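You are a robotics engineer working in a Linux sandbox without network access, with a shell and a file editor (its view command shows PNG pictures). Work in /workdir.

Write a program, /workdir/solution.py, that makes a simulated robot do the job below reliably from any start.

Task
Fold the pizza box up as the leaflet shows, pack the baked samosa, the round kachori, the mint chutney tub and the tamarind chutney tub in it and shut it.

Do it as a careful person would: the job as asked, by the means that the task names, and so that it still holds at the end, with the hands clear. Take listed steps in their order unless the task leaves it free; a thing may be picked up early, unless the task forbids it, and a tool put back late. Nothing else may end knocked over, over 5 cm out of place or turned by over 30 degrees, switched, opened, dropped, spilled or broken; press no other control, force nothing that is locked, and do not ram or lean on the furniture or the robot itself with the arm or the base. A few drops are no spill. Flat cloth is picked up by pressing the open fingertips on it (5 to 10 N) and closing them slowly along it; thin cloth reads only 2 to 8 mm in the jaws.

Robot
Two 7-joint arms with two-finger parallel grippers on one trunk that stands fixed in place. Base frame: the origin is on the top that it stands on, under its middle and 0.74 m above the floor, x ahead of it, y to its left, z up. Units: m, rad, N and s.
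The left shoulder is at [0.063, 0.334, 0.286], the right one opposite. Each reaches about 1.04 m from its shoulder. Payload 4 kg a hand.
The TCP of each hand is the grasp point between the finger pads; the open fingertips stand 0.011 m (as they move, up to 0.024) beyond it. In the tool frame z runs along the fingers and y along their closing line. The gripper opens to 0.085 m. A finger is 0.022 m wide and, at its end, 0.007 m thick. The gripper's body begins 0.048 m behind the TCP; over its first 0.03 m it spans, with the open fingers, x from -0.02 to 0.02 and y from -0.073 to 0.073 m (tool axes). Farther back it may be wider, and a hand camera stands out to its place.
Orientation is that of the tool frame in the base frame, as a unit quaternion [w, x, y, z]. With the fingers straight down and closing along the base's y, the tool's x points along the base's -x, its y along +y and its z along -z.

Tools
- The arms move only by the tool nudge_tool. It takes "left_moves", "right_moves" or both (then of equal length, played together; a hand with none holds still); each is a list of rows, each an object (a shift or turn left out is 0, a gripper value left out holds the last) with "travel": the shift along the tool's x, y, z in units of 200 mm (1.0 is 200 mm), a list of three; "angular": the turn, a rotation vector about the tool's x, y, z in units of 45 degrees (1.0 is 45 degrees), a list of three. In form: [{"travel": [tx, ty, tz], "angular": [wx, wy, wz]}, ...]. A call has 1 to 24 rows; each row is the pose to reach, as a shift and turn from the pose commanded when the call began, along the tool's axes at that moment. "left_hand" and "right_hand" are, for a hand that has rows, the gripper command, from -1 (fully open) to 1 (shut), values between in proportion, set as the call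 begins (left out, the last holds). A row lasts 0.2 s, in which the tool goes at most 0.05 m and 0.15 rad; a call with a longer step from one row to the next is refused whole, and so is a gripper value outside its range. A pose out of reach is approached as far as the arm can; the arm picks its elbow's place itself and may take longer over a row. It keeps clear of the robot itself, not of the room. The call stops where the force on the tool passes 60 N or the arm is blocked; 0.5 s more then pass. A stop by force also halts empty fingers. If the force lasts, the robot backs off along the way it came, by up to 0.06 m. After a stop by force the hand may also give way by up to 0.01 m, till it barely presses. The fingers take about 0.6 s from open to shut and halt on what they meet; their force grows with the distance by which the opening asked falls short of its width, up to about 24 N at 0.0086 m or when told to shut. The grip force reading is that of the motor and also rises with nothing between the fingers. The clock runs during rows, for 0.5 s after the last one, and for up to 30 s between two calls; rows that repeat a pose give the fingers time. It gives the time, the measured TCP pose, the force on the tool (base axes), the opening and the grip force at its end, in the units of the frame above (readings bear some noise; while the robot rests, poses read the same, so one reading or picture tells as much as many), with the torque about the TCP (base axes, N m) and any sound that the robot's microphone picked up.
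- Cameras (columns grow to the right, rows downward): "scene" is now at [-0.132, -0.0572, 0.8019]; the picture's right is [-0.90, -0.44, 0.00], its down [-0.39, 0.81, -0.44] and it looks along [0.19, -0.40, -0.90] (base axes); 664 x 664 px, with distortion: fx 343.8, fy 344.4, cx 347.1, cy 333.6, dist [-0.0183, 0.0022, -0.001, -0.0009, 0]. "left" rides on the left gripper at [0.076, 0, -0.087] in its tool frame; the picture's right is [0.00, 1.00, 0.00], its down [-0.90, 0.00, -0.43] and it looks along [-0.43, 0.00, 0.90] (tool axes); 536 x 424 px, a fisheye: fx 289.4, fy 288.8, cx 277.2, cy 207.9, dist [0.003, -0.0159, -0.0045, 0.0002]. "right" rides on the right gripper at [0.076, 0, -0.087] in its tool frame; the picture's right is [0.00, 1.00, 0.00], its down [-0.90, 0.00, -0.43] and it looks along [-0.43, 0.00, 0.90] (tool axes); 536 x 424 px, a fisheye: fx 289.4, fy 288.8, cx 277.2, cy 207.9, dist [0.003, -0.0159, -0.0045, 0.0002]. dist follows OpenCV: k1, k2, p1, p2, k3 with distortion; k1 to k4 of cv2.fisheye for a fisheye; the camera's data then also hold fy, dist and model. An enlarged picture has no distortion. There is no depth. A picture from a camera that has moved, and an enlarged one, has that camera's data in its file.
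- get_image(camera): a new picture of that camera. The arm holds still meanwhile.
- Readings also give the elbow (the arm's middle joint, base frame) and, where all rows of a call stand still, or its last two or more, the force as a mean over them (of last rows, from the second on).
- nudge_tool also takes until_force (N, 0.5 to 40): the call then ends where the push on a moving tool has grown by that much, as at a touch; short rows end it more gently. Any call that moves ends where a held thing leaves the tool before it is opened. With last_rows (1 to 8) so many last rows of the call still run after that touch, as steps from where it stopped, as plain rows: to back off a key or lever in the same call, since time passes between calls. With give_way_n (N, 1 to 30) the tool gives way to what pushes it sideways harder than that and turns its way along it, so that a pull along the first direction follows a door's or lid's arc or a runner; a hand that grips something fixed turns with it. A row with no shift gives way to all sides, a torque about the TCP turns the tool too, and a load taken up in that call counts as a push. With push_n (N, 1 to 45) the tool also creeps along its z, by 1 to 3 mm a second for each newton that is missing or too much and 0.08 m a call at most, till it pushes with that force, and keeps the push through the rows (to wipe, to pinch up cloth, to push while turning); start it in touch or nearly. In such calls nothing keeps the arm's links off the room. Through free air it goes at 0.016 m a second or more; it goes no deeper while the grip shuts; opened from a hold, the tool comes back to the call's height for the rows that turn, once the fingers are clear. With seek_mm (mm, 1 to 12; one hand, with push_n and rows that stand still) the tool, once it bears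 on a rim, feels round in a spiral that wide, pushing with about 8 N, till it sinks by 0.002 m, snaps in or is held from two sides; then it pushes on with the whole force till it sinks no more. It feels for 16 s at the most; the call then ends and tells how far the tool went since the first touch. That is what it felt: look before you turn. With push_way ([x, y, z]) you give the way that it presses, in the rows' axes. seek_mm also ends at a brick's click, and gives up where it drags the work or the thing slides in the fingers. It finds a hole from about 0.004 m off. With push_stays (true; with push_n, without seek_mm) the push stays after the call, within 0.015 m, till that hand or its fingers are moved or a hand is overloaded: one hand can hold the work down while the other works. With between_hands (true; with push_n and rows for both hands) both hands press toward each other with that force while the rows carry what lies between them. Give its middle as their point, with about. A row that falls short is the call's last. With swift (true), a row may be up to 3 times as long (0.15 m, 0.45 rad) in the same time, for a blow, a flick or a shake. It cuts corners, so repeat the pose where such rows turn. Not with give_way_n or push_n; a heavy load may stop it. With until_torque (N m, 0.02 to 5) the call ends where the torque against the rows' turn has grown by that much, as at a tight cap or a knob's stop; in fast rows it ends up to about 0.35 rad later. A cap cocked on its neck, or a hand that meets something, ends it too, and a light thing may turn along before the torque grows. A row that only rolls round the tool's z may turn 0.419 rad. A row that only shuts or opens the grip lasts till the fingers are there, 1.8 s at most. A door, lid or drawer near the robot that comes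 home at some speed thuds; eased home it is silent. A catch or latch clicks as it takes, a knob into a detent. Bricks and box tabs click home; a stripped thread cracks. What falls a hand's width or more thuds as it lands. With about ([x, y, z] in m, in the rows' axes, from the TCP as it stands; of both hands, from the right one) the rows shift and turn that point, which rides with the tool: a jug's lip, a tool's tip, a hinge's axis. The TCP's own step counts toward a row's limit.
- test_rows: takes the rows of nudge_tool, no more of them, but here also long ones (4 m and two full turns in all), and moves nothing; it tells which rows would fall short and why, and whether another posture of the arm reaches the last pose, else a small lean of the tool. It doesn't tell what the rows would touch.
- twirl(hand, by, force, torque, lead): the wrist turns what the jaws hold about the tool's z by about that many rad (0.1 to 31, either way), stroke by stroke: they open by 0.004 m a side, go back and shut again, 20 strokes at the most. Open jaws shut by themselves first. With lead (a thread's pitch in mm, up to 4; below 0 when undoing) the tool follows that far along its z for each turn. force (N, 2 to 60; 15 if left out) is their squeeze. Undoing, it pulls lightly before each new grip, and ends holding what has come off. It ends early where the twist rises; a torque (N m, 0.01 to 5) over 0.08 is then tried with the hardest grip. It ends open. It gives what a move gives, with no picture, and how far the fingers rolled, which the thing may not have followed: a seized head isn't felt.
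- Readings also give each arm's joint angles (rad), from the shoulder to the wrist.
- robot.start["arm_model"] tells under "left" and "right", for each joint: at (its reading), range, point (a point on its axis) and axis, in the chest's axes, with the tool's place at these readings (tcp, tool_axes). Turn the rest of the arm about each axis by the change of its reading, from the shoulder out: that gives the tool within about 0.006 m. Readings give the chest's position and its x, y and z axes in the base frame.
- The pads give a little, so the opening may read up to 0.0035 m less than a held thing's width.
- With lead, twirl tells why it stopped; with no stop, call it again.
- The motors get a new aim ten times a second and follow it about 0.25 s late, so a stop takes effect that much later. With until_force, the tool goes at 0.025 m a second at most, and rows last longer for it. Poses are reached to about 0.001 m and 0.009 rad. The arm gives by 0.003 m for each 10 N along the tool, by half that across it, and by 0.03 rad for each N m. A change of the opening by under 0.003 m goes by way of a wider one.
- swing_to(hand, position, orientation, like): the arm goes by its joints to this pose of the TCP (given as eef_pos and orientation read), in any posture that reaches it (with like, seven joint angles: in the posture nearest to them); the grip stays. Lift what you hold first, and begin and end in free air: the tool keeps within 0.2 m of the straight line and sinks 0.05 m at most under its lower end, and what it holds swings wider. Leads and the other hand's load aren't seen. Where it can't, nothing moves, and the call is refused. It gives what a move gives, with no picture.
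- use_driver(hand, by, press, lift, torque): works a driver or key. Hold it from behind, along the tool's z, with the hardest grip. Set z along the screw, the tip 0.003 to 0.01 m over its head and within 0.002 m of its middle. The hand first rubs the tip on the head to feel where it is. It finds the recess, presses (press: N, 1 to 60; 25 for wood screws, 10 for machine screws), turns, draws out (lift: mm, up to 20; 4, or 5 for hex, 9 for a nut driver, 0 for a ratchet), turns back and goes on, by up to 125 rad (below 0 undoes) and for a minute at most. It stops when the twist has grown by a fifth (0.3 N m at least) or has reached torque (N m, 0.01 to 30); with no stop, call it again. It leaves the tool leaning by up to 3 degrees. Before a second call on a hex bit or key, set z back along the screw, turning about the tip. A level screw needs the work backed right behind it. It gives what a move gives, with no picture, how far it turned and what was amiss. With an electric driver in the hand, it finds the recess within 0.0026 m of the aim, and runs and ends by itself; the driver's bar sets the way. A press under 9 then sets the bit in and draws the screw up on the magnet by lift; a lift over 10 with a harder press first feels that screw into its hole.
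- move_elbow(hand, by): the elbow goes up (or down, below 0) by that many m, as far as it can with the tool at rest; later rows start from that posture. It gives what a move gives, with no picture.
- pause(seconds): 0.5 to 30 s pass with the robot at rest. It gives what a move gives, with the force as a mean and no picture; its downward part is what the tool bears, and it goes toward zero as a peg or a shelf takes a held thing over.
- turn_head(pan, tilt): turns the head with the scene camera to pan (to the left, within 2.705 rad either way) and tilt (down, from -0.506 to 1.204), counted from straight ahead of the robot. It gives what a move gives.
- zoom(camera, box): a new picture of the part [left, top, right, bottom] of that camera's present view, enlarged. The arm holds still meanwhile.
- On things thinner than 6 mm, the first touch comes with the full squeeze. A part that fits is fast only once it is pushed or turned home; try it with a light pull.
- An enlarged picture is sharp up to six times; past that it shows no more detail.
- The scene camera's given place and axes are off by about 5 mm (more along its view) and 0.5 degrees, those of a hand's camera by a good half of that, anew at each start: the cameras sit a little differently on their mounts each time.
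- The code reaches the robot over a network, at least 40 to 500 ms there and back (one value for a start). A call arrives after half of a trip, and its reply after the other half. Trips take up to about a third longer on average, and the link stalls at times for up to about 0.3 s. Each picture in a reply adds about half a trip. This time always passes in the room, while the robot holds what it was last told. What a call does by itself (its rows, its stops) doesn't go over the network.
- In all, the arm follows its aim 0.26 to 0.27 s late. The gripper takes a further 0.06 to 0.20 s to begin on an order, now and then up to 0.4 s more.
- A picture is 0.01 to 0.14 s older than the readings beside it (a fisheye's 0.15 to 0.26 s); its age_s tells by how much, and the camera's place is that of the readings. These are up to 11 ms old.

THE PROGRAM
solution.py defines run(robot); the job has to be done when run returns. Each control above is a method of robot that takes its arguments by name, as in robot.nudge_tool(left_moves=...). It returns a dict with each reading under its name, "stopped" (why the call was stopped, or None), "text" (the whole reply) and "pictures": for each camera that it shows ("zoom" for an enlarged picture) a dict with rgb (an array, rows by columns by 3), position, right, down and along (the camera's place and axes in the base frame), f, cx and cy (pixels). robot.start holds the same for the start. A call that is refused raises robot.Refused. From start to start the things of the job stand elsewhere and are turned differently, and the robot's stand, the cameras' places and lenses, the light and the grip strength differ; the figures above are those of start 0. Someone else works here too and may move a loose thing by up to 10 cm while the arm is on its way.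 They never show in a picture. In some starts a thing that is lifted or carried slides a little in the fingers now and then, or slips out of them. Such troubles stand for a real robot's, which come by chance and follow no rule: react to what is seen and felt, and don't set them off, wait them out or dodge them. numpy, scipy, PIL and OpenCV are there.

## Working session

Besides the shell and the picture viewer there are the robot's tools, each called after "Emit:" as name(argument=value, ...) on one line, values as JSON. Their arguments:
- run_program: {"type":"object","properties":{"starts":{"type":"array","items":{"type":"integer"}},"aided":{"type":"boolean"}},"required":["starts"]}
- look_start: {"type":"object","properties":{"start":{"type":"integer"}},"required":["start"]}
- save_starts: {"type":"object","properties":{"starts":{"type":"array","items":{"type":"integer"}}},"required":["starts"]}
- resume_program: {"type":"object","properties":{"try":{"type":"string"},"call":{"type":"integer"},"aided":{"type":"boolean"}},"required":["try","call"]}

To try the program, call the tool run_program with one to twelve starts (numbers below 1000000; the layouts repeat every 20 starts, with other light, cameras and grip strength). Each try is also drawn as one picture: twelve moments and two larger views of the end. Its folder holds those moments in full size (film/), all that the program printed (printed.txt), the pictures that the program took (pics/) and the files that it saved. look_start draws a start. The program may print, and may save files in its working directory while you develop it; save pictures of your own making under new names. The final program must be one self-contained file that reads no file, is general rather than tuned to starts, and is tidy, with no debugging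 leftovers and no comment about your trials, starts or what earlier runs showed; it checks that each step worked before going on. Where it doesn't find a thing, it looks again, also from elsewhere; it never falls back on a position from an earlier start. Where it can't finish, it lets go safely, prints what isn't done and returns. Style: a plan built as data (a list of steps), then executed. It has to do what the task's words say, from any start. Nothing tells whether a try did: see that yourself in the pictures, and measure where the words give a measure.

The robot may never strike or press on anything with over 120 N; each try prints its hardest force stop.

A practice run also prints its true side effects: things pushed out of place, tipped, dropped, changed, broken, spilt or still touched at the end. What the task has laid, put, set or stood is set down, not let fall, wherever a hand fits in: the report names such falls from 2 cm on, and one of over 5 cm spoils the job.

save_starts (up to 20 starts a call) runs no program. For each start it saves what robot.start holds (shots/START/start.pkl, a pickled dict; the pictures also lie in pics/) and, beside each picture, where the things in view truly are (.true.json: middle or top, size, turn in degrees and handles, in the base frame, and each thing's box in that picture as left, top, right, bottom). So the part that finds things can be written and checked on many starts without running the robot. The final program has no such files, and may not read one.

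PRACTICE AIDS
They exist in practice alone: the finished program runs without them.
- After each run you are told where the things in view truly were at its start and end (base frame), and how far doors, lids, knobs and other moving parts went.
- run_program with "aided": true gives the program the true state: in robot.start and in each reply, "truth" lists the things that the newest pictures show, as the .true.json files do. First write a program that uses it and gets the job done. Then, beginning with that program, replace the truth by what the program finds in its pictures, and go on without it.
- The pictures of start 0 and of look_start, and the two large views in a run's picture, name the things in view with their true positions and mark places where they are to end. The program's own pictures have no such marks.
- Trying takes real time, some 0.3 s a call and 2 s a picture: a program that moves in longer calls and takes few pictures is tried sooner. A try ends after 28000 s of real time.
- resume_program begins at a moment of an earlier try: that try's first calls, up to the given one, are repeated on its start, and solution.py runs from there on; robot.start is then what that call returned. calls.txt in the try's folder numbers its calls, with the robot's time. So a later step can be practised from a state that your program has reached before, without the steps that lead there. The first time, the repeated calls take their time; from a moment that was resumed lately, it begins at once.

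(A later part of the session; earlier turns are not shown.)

```bash
cd /workdir; cat dev/src/00_head.py dev/src/10_arm.py dev/src/20_box.py
```

```text
"""Fold a flat pizza box as its leaflet shows, pack four snacks in it and shut it.

Lengths are in metres, forces in newtons, and angles in degrees unless a name says otherwise.
"""
import itertools
from collections import namedtuple

import cv2
import numpy as np
from numpy.linalg import inv, norm
from scipy import ndimage
from scipy.optimize import least_squares
from scipy.spatial import cKDTree
from scipy.spatial.transform import Rotation

HANDS = ("left", "right")
OTHER = {"left": "right", "right": "left"}


class Failed(Exception):
    """A step could not be done."""


# ---------------------------------------------------------------- poses

def frame(rotation=np.eye(3), origin=(0, 0, 0)):
    pose = np.eye(4)
    pose[:3, :3], pose[:3, 3] = rotation, origin
    return pose


def shift(x=0.0, y=0.0, z=0.0):
    return frame(origin=(x, y, z))


def sin(angle):
    return np.sin(np.radians(angle))


def cos(angle):
    return np.cos(np.radians(angle))


def rx(a):
    return frame([[1, 0, 0], [0, cos(a), -sin(a)], [0, sin(a), cos(a)]])


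def ry(a):
    return frame([[cos(a), 0, sin(a)], [0, 1, 0], [-sin(a), 0, cos(a)]])


def rz(a):
    return frame([[cos(a), -sin(a), 0], [sin(a), cos(a), 0], [0, 0, 1]])


def turn_of(vector):
    return Rotation.from_rotvec(vector).as_matrix()


def vector_of(rotation):
    return Rotation.from_matrix(rotation).as_rotvec()


def place(pose, points):
    return np.asarray(points, float) @ pose[:3, :3].T + pose[:3, 3]


def heading(pose):
    return np.degrees(np.arctan2(pose[1, 0], pose[0, 0]))


def wrap(angle):
    return (angle + 180) % 360 - 180


def unit(vectors):
    return vectors / np.maximum(norm(vectors, axis=-1, keepdims=True), 1e-9)


DOWN = frame(np.diag([-1.0, 1.0, -1.0]))


def lean_and_yaw(pose):
    """Split a tool's orientation into its lean off the vertical (a rotation vector) and its yaw."""
    along = pose[:3, 2]
    lean = unit(np.cross([0, 0, -1.0], along)) * np.arccos(np.clip(-along[2], -1, 1))
    return lean, heading(turn_of(-lean) @ pose[:3, :3] @ DOWN[:3, :3])


def line(start, goal, stride=0.046, turns=0):
    """Poses from start (left out) to goal, a row apart; turns adds whole turns of yaw."""
    (lean0, yaw0), (lean1, yaw1) = lean_and_yaw(start), lean_and_yaw(goal)
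    spin = wrap(yaw1 - yaw0) + 360 * turns
    travel = goal[:3, 3] - start[:3, 3]
    count = int(np.ceil(max(norm(travel) / stride, (norm(lean1 - lean0) + abs(np.radians(spin))) / 0.14, 0.5)))
    return [frame(turn_of(lean0 + s * (lean1 - lean0)), start[:3, 3] + s * travel) @ rz(yaw0 + s * spin) @ DOWN
            for s in np.arange(1, count + 1) / count]


def through(start, poses, stride=0.046):
    rows = [start]
    for pose in poses:
        rows += line(rows[-1], pose, stride)
    return rows[1:]


def raised(pose, by):
    return shift(z=by) @ pose


# ---------------------------------------------------------------- the arms

OPEN = 0.085                     # widest opening of the jaws
PAD_HALF, PAD_THICK = 0.011, 0.0075
STIFFNESS = 1900.0               # N/m with which a fingertip resists being pushed off its aim
TRUNK = np.array([(-0.03 - 0.07 * z, 0, z, 0.055) for z in np.arange(0.03, 0.9, 0.05)])


def tip_length(width):
    """How far the fingertips stand beyond the TCP at this opening."""
    return np.sqrt(0.059 ** 2 - (width / 2 - 0.005) ** 2) - 0.0348


def hand_balls(width):
    """The hand as balls (x, y, z, radius) in the tool frame. The first four are the pads."""
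    tip, half = tip_length(width), width / 2
    pairs = [(0, half + 0.004, tip - 0.011, 0.010), (0, half + 0.007, tip - 0.028, 0.012),
             (0, half + 0.008, tip - 0.050, 0.017), (0, half + 0.026, tip - 0.052, 0.015),
             (0, 0.045 + half / 2.6, tip - 0.076, 0.016), (0, 0.020, -0.068, 0.023),
             (0, 0.050, -0.085, 0.018), (0.045, 0.025, -0.165, 0.030)]
    singles = [(0, 0, -0.100, 0.040), (0.076, 0, -0.095, 0.021), (0.050, 0, -0.115, 0.020),
               (0, 0, -0.135, 0.041), (0, 0, -0.175, 0.043), (0, 0, -0.22, 0.045), (0, 0, -0.265, 0.050)]
    return np.array([(x, s * y, z, r) for x, y, z, r in pairs for s in (1, -1)] + singles)


def gaps(balls, others):
    """Least gap between every set of balls (n, a, 4) and every other one (m, b, 4), as (n, m)."""
    a, b = balls.reshape(-1, 4).astype(np.float32), others.reshape(-1, 4).astype(np.float32)
    square = (a[:, :3] ** 2).sum(1)[:, None] + (b[:, :3] ** 2).sum(1) - 2 * a[:, :3] @ b[:, :3].T
    gap = np.sqrt(np.maximum(square, 0)) - a[:, 3:] - b[:, 3]
    return gap.reshape(len(balls), -1, len(b)).min(1).reshape(len(balls), len(others), -1).min(2)


class Arm:
    """Kinematics and bulk of one arm. All methods work on whole arrays of postures or poses."""

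    def __init__(self, model, chest):
        self.at, self.limits = np.array(model["at"]), np.array(model["range"])
        self.points = place(chest, model["point"])
        self.axes = unit(np.array(model["axis"]) @ chest[:3, :3].T)
        self.tool = chest @ frame(np.array(model["tool_axes"]).T, model["tcp"])
        self.shoulder = np.r_[self.points[0, :2], self.points[1, 2]]
        self.upper, self.fore = norm(self.points[3] - self.points[1]), norm(self.points[5] - self.points[3])
        self.hand = norm(self.tool[:3, 3] - self.points[5])
        self.stub = np.array([np.r_[self.shoulder - (0, 0, drop), radius]
                              for drop, radius in [(0, 0.062)] + [(drop, 0.052) for drop in np.arange(0.05, 0.3, 0.04)]])

    def forward(self, joints):
        """Tool poses, joint points and joint axes for postures (n, 7)."""
        pose = np.tile(np.eye(4), (len(joints), 1, 1))
        points, axes = np.empty((2, len(joints), 7, 3))
        for i, (point, axis) in enumerate(zip(self.points, self.axes)):
            points[:, i], axes[:, i] = pose[:, :3, :3] @ point + pose[:, :3, 3], pose[:, :3, :3] @ axis
            cross, angle = np.cross(np.eye(3), axis), (joints[:, i] - self.at[i])[:, None, None]
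            step = np.tile(np.eye(4), (len(joints), 1, 1))
            step[:, :3, :3] += np.sin(angle) * cross + (1 - np.cos(angle)) * cross @ cross
            step[:, :3, 3] = point - step[:, :3, :3] @ point
            pose = pose @ step
        return pose @ self.tool, points, axes

    def follow(self, joints, paths):
        """Predict the least joint motion along paths (n, k, 4, 4): postures, elbows and the misses."""
        joints = np.tile(joints, (len(paths), 1))
        postures, elbows, misses = [], [], []
        for goal in paths.swapaxes(0, 1):
            for last in (False, False, False, True):
                pose, points, axes = self.forward(joints)
                error = np.c_[goal[:, :3, 3] - pose[:, :3, 3],
                              np.cross(pose[:, :3, :3], goal[:, :3, :3], axis=1).sum(2) / 2]
                if not last:
                    columns = np.concatenate([np.cross(axes, pose[:, None, :3, 3] - points), axes], 2)
                    gain = np.linalg.solve(columns.swapaxes(1, 2) @ columns + 1e-4 * np.eye(6), error[..., None])
                    joints = np.clip(joints + np.clip((columns @ gain)[..., 0], -0.25, 0.25), *self.limits.T)
            postures.append(joints)
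            elbows.append(points[:, 3])
            misses.append(norm(error * (1, 1, 1, 0.2, 0.2, 0.2), axis=1))
        return np.stack(postures, 1), np.stack(elbows, 1), np.stack(misses, 1)

    def elbow_up(self, poses):
        """The highest elbow for each tool pose, and how much reach is to spare there."""
        reach = poses[..., :3, 3] - self.hand * poses[..., :3, 2] - self.shoulder
        length, along = norm(reach, axis=-1, keepdims=True), unit(reach)
        foot = np.clip((length ** 2 + self.upper ** 2 - self.fore ** 2) / (2 * length), -self.upper, self.upper)
        elbow = foot * along + np.sqrt(self.upper ** 2 - foot ** 2) * unit((0, 0, 1) - along * along[..., 2:])
        nearest = np.sqrt(self.upper ** 2 + self.fore ** 2 + 2 * self.upper * self.fore * np.cos(self.limits[3, 1]))
        bend = np.arccos(np.clip((unit(reach - elbow) * poses[..., :3, 2]).sum(-1), -1, 1))
        spare = np.minimum.reduce([length[..., 0] - nearest, self.upper + self.fore - 0.01 - length[..., 0],
                                   0.1 * (self.limits[5, 1] - bend), norm(reach[..., :2], axis=-1) - 0.15])
        return self.shoulder + elbow, spare

    def balls(self, poses, elbows, width):
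        """The hand, forearm and upper arm as balls (..., b, 4)."""
        hand = hand_balls(width)
        wrists = poses[..., :3, 3] - self.hand * poses[..., :3, 2]
        centres = [hand[:, :3] @ poses[..., :3, :3].swapaxes(-1, -2) + poses[..., None, :3, 3]]
        for start, end, count in ((wrists, elbows, 6), (elbows, self.shoulder, 7)):
            centres.append(start[..., None, :] + (np.arange(count) / count)[:, None] * (end - start)[..., None, :])
        centres = np.concatenate(centres, -2)
        radii = np.r_[hand[:, 3], 0.055, 0.048, 0.045, 0.045, 0.048, 0.055, 0.062, 0.055, [0.05] * 5]
        return np.concatenate([centres, np.broadcast_to(radii[:, None], centres.shape[:-1] + (1,))], -1)


class Rig:
    """The robot behind poses in the base frame. It keeps track of where each hand was told to be."""

    def __init__(self, robot):
        self.robot, self.reading = robot, robot.start
        chest = frame(np.array(robot.start["chest axes"]).T, robot.start["chest position"])
        self.arms = {hand: Arm(robot.start["arm_model"][hand], chest) for hand in HANDS}
        self.aim = {hand: self.pose(hand) for hand in HANDS}
        self.width = {hand: OPEN for hand in HANDS}
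        self.heard, self.laden = "", False

    def pose(self, hand):
        w, x, y, z = self.reading[hand + "_orientation"]
        return frame(Rotation.from_quat([x, y, z, w]).as_matrix(), self.reading[hand + "_eef_pos"])

    def force(self, hand):
        return np.array(self.reading[hand + "_ft_force"])

    def opening(self, hand):
        return self.reading[hand + "_grip_width"]

    def joints(self, hand):
        return np.array(self.reading[hand + "_joint angles"])

    def balls(self, hand):
        elbow = self.arms[hand].forward(self.joints(hand)[None])[1][0, 3]
        return self.arms[hand].balls(self.pose(hand), elbow, self.width[hand])

    def call(self, tool, **arguments):
        self.reading = getattr(self.robot, tool)(**arguments)
        self.heard += "".join(text for text in self.reading["text"].splitlines() if "click" in text)
        return self.reading["stopped"]

    def move(self, hand, poses, width=None, stride=0.046, **options):
        """Go through the poses; returns why the hand stopped early, or None."""
        rows = through(self.aim[hand], poses, stride)
        if width is not None:
            self.width[hand] = width
            options[hand + "_hand"] = float(np.clip(1 - 2 * width / OPEN, -1, 1))
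        for part in np.array_split(np.array(rows), (len(rows) + 23) // 24):
            steps = inv(self.aim[hand]) @ part
            options[hand + "_moves"] = [
                dict(travel=(step[:3, 3] / 0.2).tolist(), angular=(vector_of(step[:3, :3]) / (np.pi / 4)).tolist())
                for step in steps]
            stopped = self.call("nudge_tool", **options)
            options.pop(hand + "_hand", None)
            here = self.pose(hand)
            if stopped and "row's line" in stopped:
                fine = np.array(through(self.aim[hand], part, 0.0002))
                self.aim[hand] = fine[np.argmin(norm(fine[:, :3, 3] - here[:3, 3], axis=1))]
            elif stopped or "out of reach" in self.reading["text"]:
                self.aim[hand] = here
                stopped = stopped or "out of reach"
            else:
                self.aim[hand] = part[-1]
            if stopped:
                return stopped
        return None

    def go(self, hand, poses, width=None, stride=0.046):
        """A move that has to arrive. Card that springs out of the jaws on the way is no reason to stop."""
        stopped = self.move(hand, poses, width, stride)
        if stopped and "left the tool" in stopped and not self.laden:
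            stopped = self.move(hand, poses[-1:], width, stride)
        if stopped:
            raise Failed(f"the {hand} hand did not arrive: {stopped}")

    def touch(self, hand, goal, force):
        """Feel towards the goal; tells whether something was met. The aim runs ahead of the hand."""
        ahead = shift(*0.008 * unit(goal[:3, 3] - self.aim[hand][:3, 3])) @ goal
        stopped = self.move(hand, [ahead], stride=0.0035, until_force=force)
        if stopped and "as was asked" not in stopped:
            raise Failed(f"the {hand} hand did not arrive: {stopped}")
        return bool(stopped)

    def picture(self, camera):
        return self.robot.get_image(camera=camera)["pictures"][camera]




# ---------------------------------------------------------------- the box
# The box's frame lies on the counter under the floor's middle, with y towards the lid. A panel's
# frame lies in the middle of its crease, with x out to its free edge and z out of its inner face.

CARD = 0.003
Panel = namedtuple("Panel", "parent crease outline")


def mirrored(*corners):
    return np.array(list(corners) + [(x, -y) for x, y in reversed(corners)])


def make_panels():
    ear = np.array([(0, -0.023), (0.058, -0.023), (0.058, 0.012), (0.042, 0.023), (0, 0.023)])
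    wing = np.array([(0, -0.084), (0.0424, -0.068), (0.0424, 0.037), (0.036, 0.053), (0.026, 0.067), (0, 0.085)])
    panels = {
        "floor": Panel(None, shift(z=CARD / 2), mirrored((-0.0915, 0.0965), (0.0915, 0.0965))),
        "front wall": Panel("floor", shift(y=-0.0965) @ rz(-90), mirrored((0, 0.0915), (0.051, 0.0915))),
        "wall top": Panel("front wall", shift(0.051), mirrored((0, 0.088), (0.0067, 0.088))),
        "inner wall": Panel("wall top", shift(0.0067), mirrored((0, 0.088), (0.046, 0.0855))),
        "back wall": Panel("floor", shift(y=0.0965) @ rz(90), mirrored((0, 0.0915), (0.0512, 0.0915))),
        "lid": Panel("back wall", shift(0.0512), mirrored((0, 0.087), (0.1826, 0.087))),
        "flap": Panel("lid", shift(0.1826), mirrored((0, 0.0826), (0.043, 0.0706))),
    }
    for name, s in (("right", 1), ("left", -1)):
        side = name + " side"
        panels[side] = Panel("floor", shift(s * 0.0915) @ rz(90 - s * 90), mirrored((0, 0.0935), (0.050, 0.0935)))
        for end, e in (("front", -s), ("back", s)):
            panels[f"{name} {end} ear"] = Panel(side, shift(0.025, e * 0.0935) @ rz(e * 90), ear * (1, -e))
        panels[name + " wing"] = Panel("lid", shift(0.0913, -s * 0.087) @ rz(-s * 90), wing * (1, -s))
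    return panels


PANELS = make_panels()


def length_of(name):
    return PANELS[name].outline[:, 0].max()


class Box:
    """Where the box lies and how far each panel is folded."""

    def __init__(self, pose, angles=()):
        self.pose, self.angles = pose, {**dict.fromkeys(PANELS, 0.0), **dict(angles)}

    def folded(self, angles):
        return Box(self.pose, {**self.angles, **angles})

    def panels(self):
        poses = {None: self.pose}
        for name, panel in PANELS.items():
            poses[name] = poses[panel.parent] @ panel.crease @ ry(-self.angles[name])
        return {name: poses[name] for name in PANELS}

    def crease(self, name):
        """The panel's frame as it would be if it were not folded."""
        return self.panels()[name] @ ry(self.angles[name])

    def distance(self, points, skip=()):
        nearest = np.full(points.shape[:-1], np.inf)
        for name, pose in self.panels().items():
            if name not in skip:
                local, outline = place(inv(pose), points), PANELS[name].outline
                beyond = local[..., :2] - np.clip(local[..., :2], outline.min(0), outline.max(0))
                nearest = np.minimum(nearest, np.sqrt((beyond ** 2).sum(-1) + local[..., 2] ** 2) - CARD / 2)
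        return nearest
```

```bash
cd /workdir; cat dev/src/50_plan.py dev/src/60_job.py
```

```text
# ---------------------------------------------------------------- choosing hands and routes

Way = namedtuple("Way", "cost style poses")          # one way for a hand to do its part of a step
Choice = namedtuple("Choice", "score hand way balls")
Stance = namedtuple("Stance", "pose joints balls")
ROOMY = 0.03                                         # a gap beyond which more room is of no use


def ways(path, styles):
    """The ways along path(*style) for all combinations of styles, each a dict of value: cost."""
    return [Way(sum(options[value] for options, value in zip(styles, style)), style, np.array(path(*style)))
            for style in itertools.product(*styles)]


class Planner:
    """Finds which hand does what, and collision-free routes there."""

    def __init__(self, rig, scene):
        self.rig, self.scene = rig, scene

    def room(self, hand, balls, skip=(), box=None):
        """Least gap of each posture (..., b, 4) from all but the other arm; pads may touch the work."""
        centres, radii = balls[..., :3], balls[..., 3]
        gap = self.scene.distance(centres, skip) - radii
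        work = np.minimum((box or self.scene.box).distance(centres, skip), centres[..., 2]) - radii
        gap[..., 4:] = np.minimum(gap, work + 0.012)[..., 4:]
        fixed = np.r_[TRUNK, self.rig.arms[OTHER[hand]].stub]
        own = self.rig.arms[hand].stub
        gap[..., :-2] = np.minimum(gap[..., :-2], gaps(balls[..., :-2, :].reshape(-1, 1, 4), fixed[None])
                                   .reshape(gap[..., :-2].shape))
        gap[..., :-10] = np.minimum(gap[..., :-10], gaps(balls[..., :-10, :].reshape(-1, 1, 4), own[None])
                                    .reshape(gap[..., :-10].shape))
        return gap.min(-1)

    def rank(self, hand, options, width, skip=(), box=None, keep=40):
        """The best of the ways that this hand can reach with room to spare."""
        arm, poses = self.rig.arms[hand], np.array([way.poses for way in options])
        elbows, spare = arm.elbow_up(poses)
        reached = np.flatnonzero(spare.min(1) > 0.005)
        if not len(reached):
            return []
        balls = arm.balls(poses[reached], elbows[reached], width)
        room = self.room(hand, balls, skip, box).min(1)
        choices = [Choice(min(gap, ROOMY) + min(spare[i].min(), ROOMY) / 2 - options[i].cost, hand, options[i], body)
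                   for i, gap, body in zip(reached, room, balls) if gap > 0.006]
        return sorted(choices, key=lambda choice: -choice.score)[:keep]

    def pairs(self, work, width, holds, skip=(), box=None):
        """(score, worker's choice, holder's choice) for all that go together, the best first."""
        found = []
        for hand in HANDS:
            workers = self.rank(hand, work, width, skip, box, keep=24)
            holders = workers and self.rank(OTHER[hand], holds, 0.0, box=box, keep=300)
            if holders:
                bodies = np.array([choice.balls[-1] for choice in holders])
                for worker in workers:
                    apart = gaps(worker.balls, bodies).min(0)
                    scores = np.minimum(apart, ROOMY) + [choice.score for choice in holders]
                    found += [(worker.score + scores[i], worker, holders[i])
                              for i in np.argsort(-np.where(apart > 0.012, scores, -1))[:2] if apart[i] > 0.012]
        return sorted(found, key=lambda pair: -pair[0])

    def stance(self, hand):
        return Stance(self.rig.aim[hand], self.rig.joints(hand), self.rig.balls(hand))

    def route(self, hand, stance, poses, width, other, load=0.0):
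        """Rows from a stance to poses[0] after which the other poses can follow, and the last stance.

        load is how far something held hangs below the TCP. Without such rows the result is None.
        """
        arm, start, goal = self.rig.arms[hand], stance.pose, poses[0]
        tail, routes = through(goal, poses[1:], 0.1), []
        for height, bow in ((0, 0), (0.16, 0), (0.16, 0.12), (0.30, 0), (0.30, 0.12), (0.40, 0)):
            top = [raised(pose, max(0, height - pose[2, 3])) for pose in (start, goal)]
            for turns in (0, -np.sign(wrap(lean_and_yaw(goal)[1] - lean_and_yaw(start)[1]))):
                across = line(*top, 0.036 if bow else 0.046, turns)
                arch = bow * np.sin(np.linspace(0, np.pi, len(across) + 1))[1:]
                routes.append((line(start, top[0]) if top[0][2, 3] > start[2, 3] else [])
                              + [shift(out) @ pose for out, pose in zip(arch, across)]
                              + (line(top[1], goal) if top[1][2, 3] > goal[2, 3] else []))
        longest = max(map(len, routes))
        paths = np.array([rows + [goal] * (longest - len(rows)) + tail for rows in routes])
        joints, elbows, misses = arm.follow(stance.joints, paths)
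        balls = arm.balls(paths, elbows, width)
        moving = balls[:, :longest]
        pads = moving[:, :, :4, :3] - (0, 0, load)
        near = np.minimum(self.scene.box.distance(pads), self.scene.distance(pads)) - (0.03 if load else 0.012)
        gap = np.minimum(self.room(hand, moving), near.min(-1) + 0.01)
        apart = gaps(balls.reshape(-1, *balls.shape[2:]), other[None]).reshape(len(routes), -1)
        gap = np.minimum(gap - np.minimum(gap[:, :1] - 0.012, 0), apart[:, :longest]).min(1)
        slack = (arm.limits[:, 1] - np.abs(joints))[..., [0, 2, 4, 6]].min(2)
        good = ((misses.max(1) < 0.004) & (gap > 0.008) & (apart.min(1) > 0.004)
                & (slack[:, longest - 1:].min(1) > 0.15) & (np.abs(np.diff(joints, axis=1)).max((1, 2)) < 0.5))
        if not good.any():
            return None
        merit = np.minimum(gap, ROOMY) + 0.02 * np.minimum(slack.min(1), 0.5) - [0.0004 * len(rows) for rows in routes]
        best = np.argmax(np.where(good, merit, -np.inf))
        return routes[best], Stance(poses[-1], joints[best, -1], balls[best, -1])

    def parkings(self, hand, stance, other):
        """Routes to places high up on the hand's own side."""
        side = 1 if hand == "left" else -1
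        for x, y in ((0.42, 0.30), (0.38, 0.55), (0.25, 0.72), (0.50, 0.12)):
            for yaw in (0, 90 * side, -90 * side):
                pose = shift(x, side * y, 0.32) @ rz(yaw) @ DOWN
                found = self.route(hand, stance, [pose], self.rig.width[hand], other)
                if found:
                    yield found
                    break

    def approach(self, hand, poses, width, load=0.0):
        """Moves (hand, rows) that bring a hand to poses[0], with the other making way if it has to."""
        own, other = self.stance(hand), self.stance(OTHER[hand])
        for rows, aside in itertools.chain([(None, other)], self.parkings(OTHER[hand], other, own.balls)):
            found = self.route(hand, own, poses, width, aside.balls, load)
            if found:
                yield [(OTHER[hand], rows)] * bool(rows) + [(hand, found[0])], found[1], aside


# ---------------------------------------------------------------- the hands at work

HOLD_FORCE = 44.0                # with which the holding hand presses the box on the counter


def back_face(crease, u, z, width, lean, stoop, flip):
    """The tool with the back of one finger facing a crease, its lowest corner u out and z up from it."""
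    return (crease @ shift(u, 0, z) @ rx(lean) @ ry(-stoop)
            @ shift(width / 2 + PAD_THICK, PAD_HALF * np.sign(lean), tip_length(width)) @ rz(90 * flip) @ DOWN)


def poker(spot, lean, stoop, flip):
    """The shut tool with its narrow side facing along -x of the spot and its lowest corner on the spot."""
    return (spot @ rx(lean) @ ry(-stoop) @ shift(PAD_HALF, PAD_THICK * np.sign(lean), tip_length(0))
            @ rz(90 + 90 * flip) @ DOWN)


def hold_ways(box, spots):
    """Ways to press shut fingers on these spots (x, y): cost of the box's floor."""
    def path(spot, azimuth, tilt):
        pose = (box.pose @ shift(*spot, CARD) @ rz(azimuth) @ ry(tilt) @ DOWN
                @ shift(PAD_HALF, 0, -tip_length(0)))
        return [raised(pose, 0.075), raised(pose, 0.012), pose]
    return ways(path, [spots, dict.fromkeys(range(0, 360, 30), 0), {15: 0, 27: 0.001, 37: 0.003, 46: 0.005, 55: 0.009}])


LEANS = {0: 0, 12: 0.004, -12: 0.004, 24: 0.012, -24: 0.012}
STOOPS = {0: 0, 9: 0.007, 18: 0.022}
FRONT_STRIP = ("front wall", "wall top", "inner wall")
BEHIND_FRONT = {(x, y): 0.04 * abs(x) for x in (-0.04, 0, 0.04) for y in (0, 0.025, 0.05)}
FLIPS = {1: 0, -1: 0}


class Job:
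    """The steps of the job. Each one checks its own result and raises Failed if it went wrong."""

    def __init__(self, robot):
        self.rig = Rig(robot)
        self.scene = Scene(self.rig)
        self.planner = Planner(self.rig, self.scene)
        self.holder, self.way_off = None, []

    @property
    def box(self):
        return self.scene.box

    def travel(self, moves, widths):
        for hand, rows in moves:
            self.rig.go(hand, rows, widths.get(hand), stride=0.05)

    def lift_elbow(self, hand):
        best = self.rig.arms[hand].elbow_up(self.rig.pose(hand))[0]
        if best[2] - self.rig.reading[hand + "_elbow"][2] > 0.02:
            self.rig.call("move_elbow", hand=hand, by=float(best[2] - self.rig.reading[hand + "_elbow"][2]))

    def let_go(self):
        if self.holder:
            hand, self.holder = self.holder, None
            self.rig.go(hand, self.way_off, stride=0.04)
            self.lift_elbow(hand)

    def press(self, hand, poses):
        """Land the holding hand on the box by way of these poses, and press straight down."""
        rig = self.rig
        rig.go(hand, list(poses[1:]) + [raised(poses[-1], -0.012)], stride=0.025)
        self.holder, self.way_off = hand, list(poses[::-1])
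        if rig.force(hand)[2] < 3:
            raise Failed("the box was not felt under the holding hand")
        for _ in range(4):
            force = rig.force(hand)
            if force[2] > 0.9 * HOLD_FORCE:
                break
            self.way_off.insert(0, rig.aim[hand])
            give = (rig.pose(hand)[2, 3] - rig.aim[hand][2, 3]) / force[2]
            more = np.r_[force[:2] * HOLD_FORCE / max(force[2], 10) / STIFFNESS, (force[2] - HOLD_FORCE) * give]
            rig.go(hand, [shift(*np.clip(more, -0.015, 0.015)) @ rig.aim[hand]], stride=0.008)

    def team_up(self, path, styles, width, spots, skip=(), holds=None, box=None):
        """One hand holds the box down and the other goes to the start of a path. Returns it and its style."""
        planner, work = self.planner, ways(path, styles)
        if self.holder:
            hand, other = OTHER[self.holder], planner.stance(self.holder)
            tip = place(inv(self.box.pose) @ other.pose, (0, 0, tip_length(0)))[:2]
            if min(norm(tip - spot) + 5 * cost for spot, cost in spots.items()) < 0.03:
                for choice in planner.rank(hand, work, width, skip, keep=8):
                    if choice.score > 0.03 and gaps(choice.balls, other.balls[None]).min() > 0.015:
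                        found = planner.route(hand, planner.stance(hand), choice.way.poses, width, other.balls)
                        if found:
                            self.travel([(hand, found[0])], {hand: width})
                            return hand, choice.way.style
        self.let_go()
        for _, worker, holder in planner.pairs(work, width, holds or hold_ways(self.box, spots), skip, box)[:16]:
            for moves, holding, aside in itertools.islice(planner.approach(holder.hand, holder.way.poses, 0.0), 2):
                found = planner.route(worker.hand, aside, worker.way.poses, width, holding.balls)
                if found:
                    self.travel(moves, {holder.hand: 0.0})
                    self.press(holder.hand, holder.way.poses)
                    self.scene.box = box or self.box
                    self.travel([(worker.hand, found[0])], {worker.hand: width})
                    return worker.hand, worker.way.style
        raise Failed("the hands have no room for this")

    def catch_edge(self, hand, finger, reach, lean):
        """Slide a fingertip along the counter against a panel's edge. Returns the edge's and the counter's place."""
        rig, down = self.rig, -0.003
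        outward = unit(finger(1, 0)[:3, 3] - finger(0, 0)[:3, 3])
        rig.go(hand, [finger(reach + 0.009, 0.004)] + [finger(reach + 0.009, down)] * 2, stride=0.03)
        down += np.clip((rig.force(hand)[2] - 6) / STIFFNESS, -0.002, 0.0005)
        for further in (0.0, 0.005, 0.010):
            rig.go(hand, [finger(reach - 0.8 * lean - further, down)], stride=0.006)
            if rig.force(hand) @ outward - 0.6 * max(rig.force(hand)[2], 0) > 2.5:
                break
        else:
            raise Failed("the panel's edge was not felt")
        edge = reach + (rig.pose(hand) - finger(reach, 0))[:3, 3] @ outward
        self.note("caught", hand, edge, down)
        return edge, down

    def lift_edge(self, hand, finger, reach, lean, scrub):
        """Lift a panel that lies flat to 65 degrees. finger(u, z) is the tool u out and z up from its crease.

        Friction on the edge lifts it at first, by the angle scrub. The panel then springs back to a
        little above the counter, and the fingertip takes it again, now from below its edge.
        """
        rig = self.rig
        outward = unit(finger(1, 0)[:3, 3] - finger(0, 0)[:3, 3])
        edge, down = self.catch_edge(hand, finger, reach, lean)

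        def arc(inward, sink, angles):
            return [finger((edge - inward) * cos(a), max((edge - inward) * sin(a) - sink, down)) for a in angles]

        rig.go(hand, arc(lean, 0.002, scrub * np.array([0, 0.2, 0.45, 0.7, 1, 1, 0.65]))
               + [finger(edge + 0.004, 0.3 * reach * sin(scrub)), finger(edge + 0.005, down)])
        self.note("scrubbed", hand)
        rig.go(hand, [finger(edge, down)] + arc(0.7 * lean, 0.0045, (0, 8, 14, 21)) + arc(0.5 * lean, 0.0045, (30, 41, 53, 65)))
        self.note("lifted", hand)
        if rig.force(hand) @ outward < 0.08 / reach:
            rig.go(hand, [raised(rig.aim[hand], 0.05)])
            raise Failed("its edge slipped off the finger")

    def fold_side(self, name):
        """Raise a side wall and press it right over, so that it springs back to about upright."""
        rig, reach = self.rig, length_of(name)

        def finger(style, u, z):
            return poker(self.box.crease(name) @ shift(u, style[0], z), *style[1:])

        def on_arc(style, angle, radius=0.041):
            return finger(style, radius * cos(angle) + 0.0015 * sin(angle), radius * sin(angle) - 0.0015 * cos(angle))

        def path(*style):
            return [finger(style, reach + 0.01, 0.08), finger(style, reach + 0.01, 0), on_arc(style, 90),
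                    on_arc(style, 175), raised(on_arc(style, 90), 0.05)]

        along = {0: 0, 0.03: 0.006, -0.03: 0.006, 0.06: 0.015, -0.06: 0.015}
        away = -np.sign(PANELS[name].crease[0, 3])
        spots = {(away * x, y): 0.3 * abs(y) for x in (0.01, 0.04) for y in (-0.06, -0.03, 0, 0.03, 0.06)}
        ears = [name.replace("side", end + " ear") for end in ("front", "back")]
        hand, style = self.team_up(path, [along, LEANS, STOOPS, FLIPS], 0.0, spots, [name] + ears)
        self.lift_edge(hand, lambda u, z: finger(style, u, z), reach, 0.009, 28)
        rig.go(hand, [on_arc(style, a) for a in (78, 92, 106, 120, 134, 148, 160, 172, 172)])
        self.note("crushed", hand)
        rig.go(hand, [on_arc(style, a) for a in range(158, 60, -13)] + [finger(style, 0.03, 0.1)])
        self.box.angles.update({name: 82.0, ears[0]: -35.0, ears[1]: -35.0})
        self.note("released", hand)

    def fold_ear(self, name):
        """Sweep an ear round and pinch it to its side wall, so that it springs back to about square."""
        rig, width = self.rig, 0.044
        side, end = (1 if "right" in name else -1), (-1 if "front" in name else 1)

        def jaws(style, out, past, z=0.022):
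            """The fingertips' middle, out from the side wall and past its end."""
            return (self.box.pose @ shift(side * (0.0915 + out), end * (0.0935 + past), z) @ rx(style[0])
                    @ shift(z=tip_length(width)) @ rz(90 * style[1]) @ DOWN)

        def path(*style):
            return [jaws(style, 0.072, 0.034, 0.08), jaws(style, 0.072, 0.034), jaws(style, -0.008, 0.034),
                    jaws(style, -0.008, -0.03), jaws(style, -0.008, 0.02, 0.08)]

        spots = {(x, -end * y): 0 for x in (-0.04, 0, 0.04) for y in (0, 0.03, 0.06)}
        hand, style = self.team_up(path, [{**LEANS, 34: 0.02, -34: 0.02}, FLIPS], width, spots, [name, PANELS[name].parent])
        rig.go(hand, [jaws(style, 0.072, 0.034)], stride=0.03)
        rig.go(hand, [jaws(style, 0.0, 0.034), jaws(style, -0.008, 0.026), jaws(style, -0.008, -0.028)], stride=0.014)
        self.note("swept", hand)
        rig.go(hand, [jaws(style, -0.008, 0.024), jaws(style, -0.008, 0.024, 0.08)], stride=0.02)
        self.box.angles[name] = 72.0
        self.note("released", hand)

    def drag(self, goal, spot=(0, 0)):
        """Slide the box to another place with two fingertips pressed on its floor."""
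        rig, start = self.rig, self.box.pose

        def tips(pose, style, z):
            return (pose @ shift(*spot, CARD + z) @ rz(style[0]) @ ry(style[1]) @ DOWN
                    @ shift(PAD_HALF * np.sign(style[1]), 0, -tip_length(OPEN)))

        def path(*style):
            return [tips(start, style, 0.08), tips(start, style, 0), tips(goal, style, 0), tips(goal, style, 0.08)]

        self.let_go()
        options = ways(path, [dict.fromkeys(range(0, 360, 30), 0), {0: 0, 15: 0.002, -15: 0.002, 30: 0.006, -30: 0.006}])
        hand, style = self.reach_for(options, OPEN, list(PANELS))
        rig.go(hand, [tips(start, style, 0.01), tips(start, style, -0.004), tips(start, style, -0.004)], stride=0.025)
        self.note("pressed", hand)
        rig.go(hand, line(tips(start, style, -0.004), tips(goal, style, -0.004), 0.008), stride=0.02)
        self.note("dragged", hand)
        rig.go(hand, [tips(goal, style, 0.004), tips(goal, style, 0.08)])
        self.box.pose = goal
        self.note("off", hand)

    def reach_for(self, options, width, skip=(), load=0.0):
        """Bring the better hand to the start of one of these ways. Returns the hand and the way's style."""
        choices = [choice for hand in HANDS for choice in self.planner.rank(hand, options, width, skip, keep=8)]
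        for choice in sorted(choices, key=lambda choice: -choice.score):
            for moves, _, _ in self.planner.approach(choice.hand, choice.way.poses, width, load):
                self.travel(moves, {choice.hand: width})
                return choice.hand, choice.way.style
        raise Failed("no hand can get there")

    def on_inner_wall(self, angles, along):
        """The point (out, up) from the front crease that lies so far along the inner wall's outer face."""
        box = self.box.folded(dict(zip(FRONT_STRIP, angles)))
        return place(inv(box.crease("front wall")) @ box.panels()["inner wall"], (along, 0, -CARD / 2))[::2]

    def raise_front(self):
        """Stand the front wall up and crease its top over the ears."""
        rig, reach = self.rig, 0.1037

        def finger(style, u, z):
            return poker(self.box.crease("front wall") @ shift(u, style[0], z), *style[1:])

        def strip(style, *states):
            return [finger(style, *self.on_inner_wall(angles, 0.035)) for angles in states]

        def path(*style):
            return [finger(style, reach + 0.01, 0.08), finger(style, reach + 0.01, 0),
                    *strip(style, (45, 8, 8), (90, 8, 8), (86, 84, 10)), finger(style, 0.05, 0.12)]

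        hand, style = self.team_up(path, [{0: 0}, LEANS, STOOPS, FLIPS], 0.0, BEHIND_FRONT, FRONT_STRIP)
        self.lift_edge(hand, lambda u, z: finger(style, u, z), reach, 0.0055, 20)
        rig.go(hand, strip(style, (70, 10, 10), (82, 10, 10), (92, 12, 12), (94, 26, 14), (94, 40, 14), (92, 52, 13)))
        self.note("up", hand)
        rig.go(hand, strip(style, (89, 63, 12), (86, 74, 11), (86, 84, 10), (86, 84, 10)))
        self.note("over", hand)
        rig.go(hand, strip(style, (78, 75, 8), (68, 65, 5), (56, 54, 2), (45, 42, 0), (38, 33, 0)) + [finger(style, 0.05, 0.12)])
        self.box.angles.update({"front wall": 46.0, "wall top": 42.0})
        self.note("released", hand)

    def roll_front(self):
        """Roll the inner wall over the front wall and pinch both till the tabs click into the floor."""
        rig, wide = self.rig, 0.046

        def finger(style, u, z, width=wide):
            return back_face(self.box.crease("front wall") @ shift(y=style[0]), u, z, width, style[1], 0, style[2])

        def strip(style, *states):
            return [finger(style, *self.on_inner_wall(angles, 0.038)) for angles in states]

        def astride(style, width, z):
            """The outer pad lies on the upright front wall."""
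            return finger(style, CARD / 2 - width - PAD_THICK, z, width)

        def path(*style):
            return [finger(style, 0.055, 0.12), finger(style, 0.055, 0.078), *strip(style, (89, 88, 4)),
                    astride(style, 0.03, 0.014), astride(style, 0.03, 0.09)]

        hand, style = self.team_up(path, [{0: 0}, LEANS, FLIPS], wide, BEHIND_FRONT, FRONT_STRIP)
        rig.go(hand, [finger(style, 0.055, 0.078)] + strip(style, (46, 42, 0), (57, 52, 1), (68, 62, 2), (78, 72, 3), (85, 81, 4), (89, 88, 4)), stride=0.025)
        self.note("over", hand)
        rig.go(hand, [finger(style, -0.043, 0.046), astride(style, wide, 0.040), astride(style, wide, 0.040)], stride=0.008)
        self.note("astride", hand)
        for width, z in ((0.034, 0.027), (0.023, 0.019)):
            rig.go(hand, [astride(style, width, z)], width=width, stride=0.006)
            self.note("down", hand)
        middle = astride(style, 0.0097, 0.014)
        rig.go(hand, [middle] * 4, width=0.0, stride=0.004)
        self.note("pinched", hand)
        rig.go(hand, [middle] * 3, width=0.04)
        self.note("opened", hand)
        rig.go(hand, [raised(middle, 0.07)])
        self.box.angles.update(dict.fromkeys(FRONT_STRIP, 90.0))
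        self.note("released", hand)

    def carry_box(self, goal):
        """Slide the box to another place by one of its side walls."""
        rig, start, width = self.rig, self.box.pose, 0.04

        def jaws(pose, style, z=0.022):
            return (pose @ shift(style[0] * 0.095, 0, z) @ rx(style[1]) @ shift(z=tip_length(0)) @ rz(90 * style[2]) @ DOWN)

        def path(*style):
            return [jaws(start, style, 0.08), jaws(start, style), jaws(goal, style), jaws(goal, style, 0.08)]

        self.let_go()
        hand, style = self.reach_for(ways(path, [FLIPS, LEANS, FLIPS]), width, list(PANELS))
        rig.go(hand, [jaws(start, style)], stride=0.03)
        rig.go(hand, [jaws(start, style)], width=0.0)
        rig.go(hand, [jaws(goal, style)], stride=0.02)
        rig.go(hand, [jaws(goal, style)], width=width)
        rig.go(hand, [jaws(goal, style, 0.08)])
        self.box.pose = goal
        self.note("carried", hand)

    def raise_lid(self):
        """Stand the back wall and the lid up; they spring back about half way."""
        rig, reach = self.rig, 0.2768

        def finger(style, u, z):
            return poker(self.box.crease("back wall") @ shift(u, style[0], z), *style[1:])

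        def on_arc(style, angle, inward):
            return finger(style, (reach - inward) * cos(angle), (reach - inward) * sin(angle) - 0.004)

        def path(*style):
            return [finger(style, reach + 0.01, 0.08), finger(style, reach + 0.01, 0), on_arc(style, 45, 0),
                    on_arc(style, 103, 0.02), finger(style, 0.22, 0.26)]

        spots = {(x, y): 0.04 * abs(x) for x in (-0.04, 0, 0.04) for y in (-0.04, -0.01)}
        hand, style = self.team_up(path, [{0: 0, 0.04: 0.004, -0.04: 0.004}, LEANS, STOOPS, FLIPS], 0.0, spots, ["flap", "lid"])
        edge, down = self.catch_edge(hand, lambda u, z: finger(style, u, z), reach, 0.005)
        rig.go(hand, [finger(style, edge - 0.005, down)] + [on_arc(style, a, reach - edge + 0.005 + 0.00017 * a) for a in (2, 5, 10, 17, 25, 33, 42)])
        self.note("lifting", hand)
        rig.go(hand, [on_arc(style, a, 0.02) for a in (52, 62, 72, 82, 92, 99, 104)])
        self.note("up", hand)
        rig.go(hand, [on_arc(style, a, 0.02) for a in (96, 86, 76, 66, 56, 48, 42)] + [finger(style, 0.23, 0.19), finger(style, 0.23, 0.26)])
        self.box.angles["back wall"] = 45.0
        self.note("released", hand)

    def rocked(self):
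        """The box as it stands when its lid is pressed flat on the counter."""
        hinge = self.box.crease("back wall")
        return Box(hinge @ ry(self.box.angles["back wall"] + self.box.angles["lid"]) @ inv(hinge) @ self.box.pose, self.box.angles)

    def fold_on_lid(self, name, most):
        """Press the lid flat and fold a wing or the flap over to the angle most."""
        rig, reach = self.rig, length_of(name)
        flat = self.box if self.holder and self.box.pose[2, 2] < 0.99 else self.rocked()
        hinge, slope = self.box.crease("back wall"), self.box.angles["back wall"] + self.box.angles["lid"]

        def finger(style, u, z):
            crease = flat.crease(name)
            return poker(shift(*crease[:2, 3], CARD / 2) @ rz(heading(crease)) @ shift(u, style[0], z), *style[1:])

        def on_arc(style, angle, radius=reach - 0.008):
            return finger(style, radius * cos(angle) + 0.0015 * sin(angle), radius * sin(angle) - 0.0015 * cos(angle))

        def path(*style):
            return [finger(style, reach + 0.01, 0.08), finger(style, reach + 0.01, 0), on_arc(style, 90),
                    on_arc(style, most), raised(on_arc(style, 90), 0.05)]

        def hold(spot, azimuth, tilt):
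            turn = rz(azimuth) @ ry(tilt) @ DOWN @ shift(PAD_HALF, 0, -tip_length(0))
            return [shift(*place(hinge @ ry(-a), (spot[1], spot[0], CARD / 2))) @ turn
                    for a in np.linspace(slope + 25, 0, 8)]

        spots = {(0, 0.135): 0, (0.015, 0.135): 0.001, (-0.015, 0.135): 0.001}
        holds = ways(hold, [spots, dict.fromkeys(range(0, 360, 30), 0), {15: 0, 27: 0.001, 37: 0.003, 46: 0.005}])
        side = {"left wing": -1, "right wing": 1, "flap": 0}[name]
        along = {side * y: abs(y + 0.01) * 0.2 for y in (0.01, -0.01, -0.035)}
        keep = {tuple(place(inv(self.box.pose) @ self.rig.pose(self.holder), (0, 0, tip_length(0)))[:2]): 0} if flat is self.box else {(9, 9): 0}
        hand, style = self.team_up(path, [along, LEANS, STOOPS, FLIPS], 0.0, keep, [name, "lid"], holds, flat)
        self.note("rocked", hand)
        self.lift_edge(hand, lambda u, z: finger(style, u, z), reach, 0.009, 28)
        rig.go(hand, [on_arc(style, a) for a in list(np.arange(78, most, 14)) + [most, most]])
        self.note("crushed", hand)
        rig.go(hand, [on_arc(style, a) for a in np.arange(most - 14, 0.36 * most, -13)] + [finger(style, 0.045, 0.05), finger(style, 0.045, 0.1)])
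        self.box.angles[name] = 0.52 * min(most, 172)
        self.note("released", hand)

    def move_item(self, name, spot):
        """Experiment: pick a snack up and set it down on a spot (a pose)."""
        rig, item = self.rig, TRUTH[name]
        start = shift(*item["centre"][:2]) @ rz(item["yaw"])
        yaws = {90: 0, 270: 0} if "samosa" in name else dict.fromkeys(range(0, 360, 30), 0)

        def jaws(pose, yaw, tilt, z=0.0):
            return pose @ shift(z=0.027 + z) @ rz(yaw) @ ry(tilt) @ DOWN

        def path(yaw, tilt):
            return [jaws(start, yaw, tilt, 0.09), jaws(start, yaw, tilt), jaws(start, yaw, tilt, 0.12)]

        self.let_go()
        self.scene.pts = np.array([p for p in self.scene.pts if norm(p - item["centre"]) > 0.01])
        hand, (yaw, tilt) = self.reach_for(ways(path, [yaws, {0: 0, 15: 0.01, -15: 0.01}]), OPEN)
        rig.go(hand, [jaws(start, yaw, tilt)], stride=0.03)
        rig.go(hand, [jaws(start, yaw, tilt)], width=0.0)
        held = rig.opening(hand)
        rig.go(hand, [jaws(start, yaw, tilt, 0.12)], stride=0.03)
        self.note("lifted", hand, held)
        options = ways(lambda flip: [jaws(spot, flip, tilt, 0.1), jaws(spot, flip, tilt), jaws(spot, flip, tilt, 0.09)], [{0: 0, 180: 0}])
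        for choice in self.planner.rank(hand, options, held, list(PANELS)):
            for moves, _, _ in self.planner.approach(hand, choice.way.poses, held, 0.03):
                self.travel(moves, {})
                rig.go(hand, [choice.way.poses[1]], stride=0.025)
                self.note("down", hand)
                rig.go(hand, [choice.way.poses[1]], width=held + 0.014)
                rig.go(hand, [choice.way.poses[2]], stride=0.03)
                self.note("placed", hand, place(inv(self.box.pose), TRUTH[name]["centre"]))
                return
        raise Failed("no way to the box")
```

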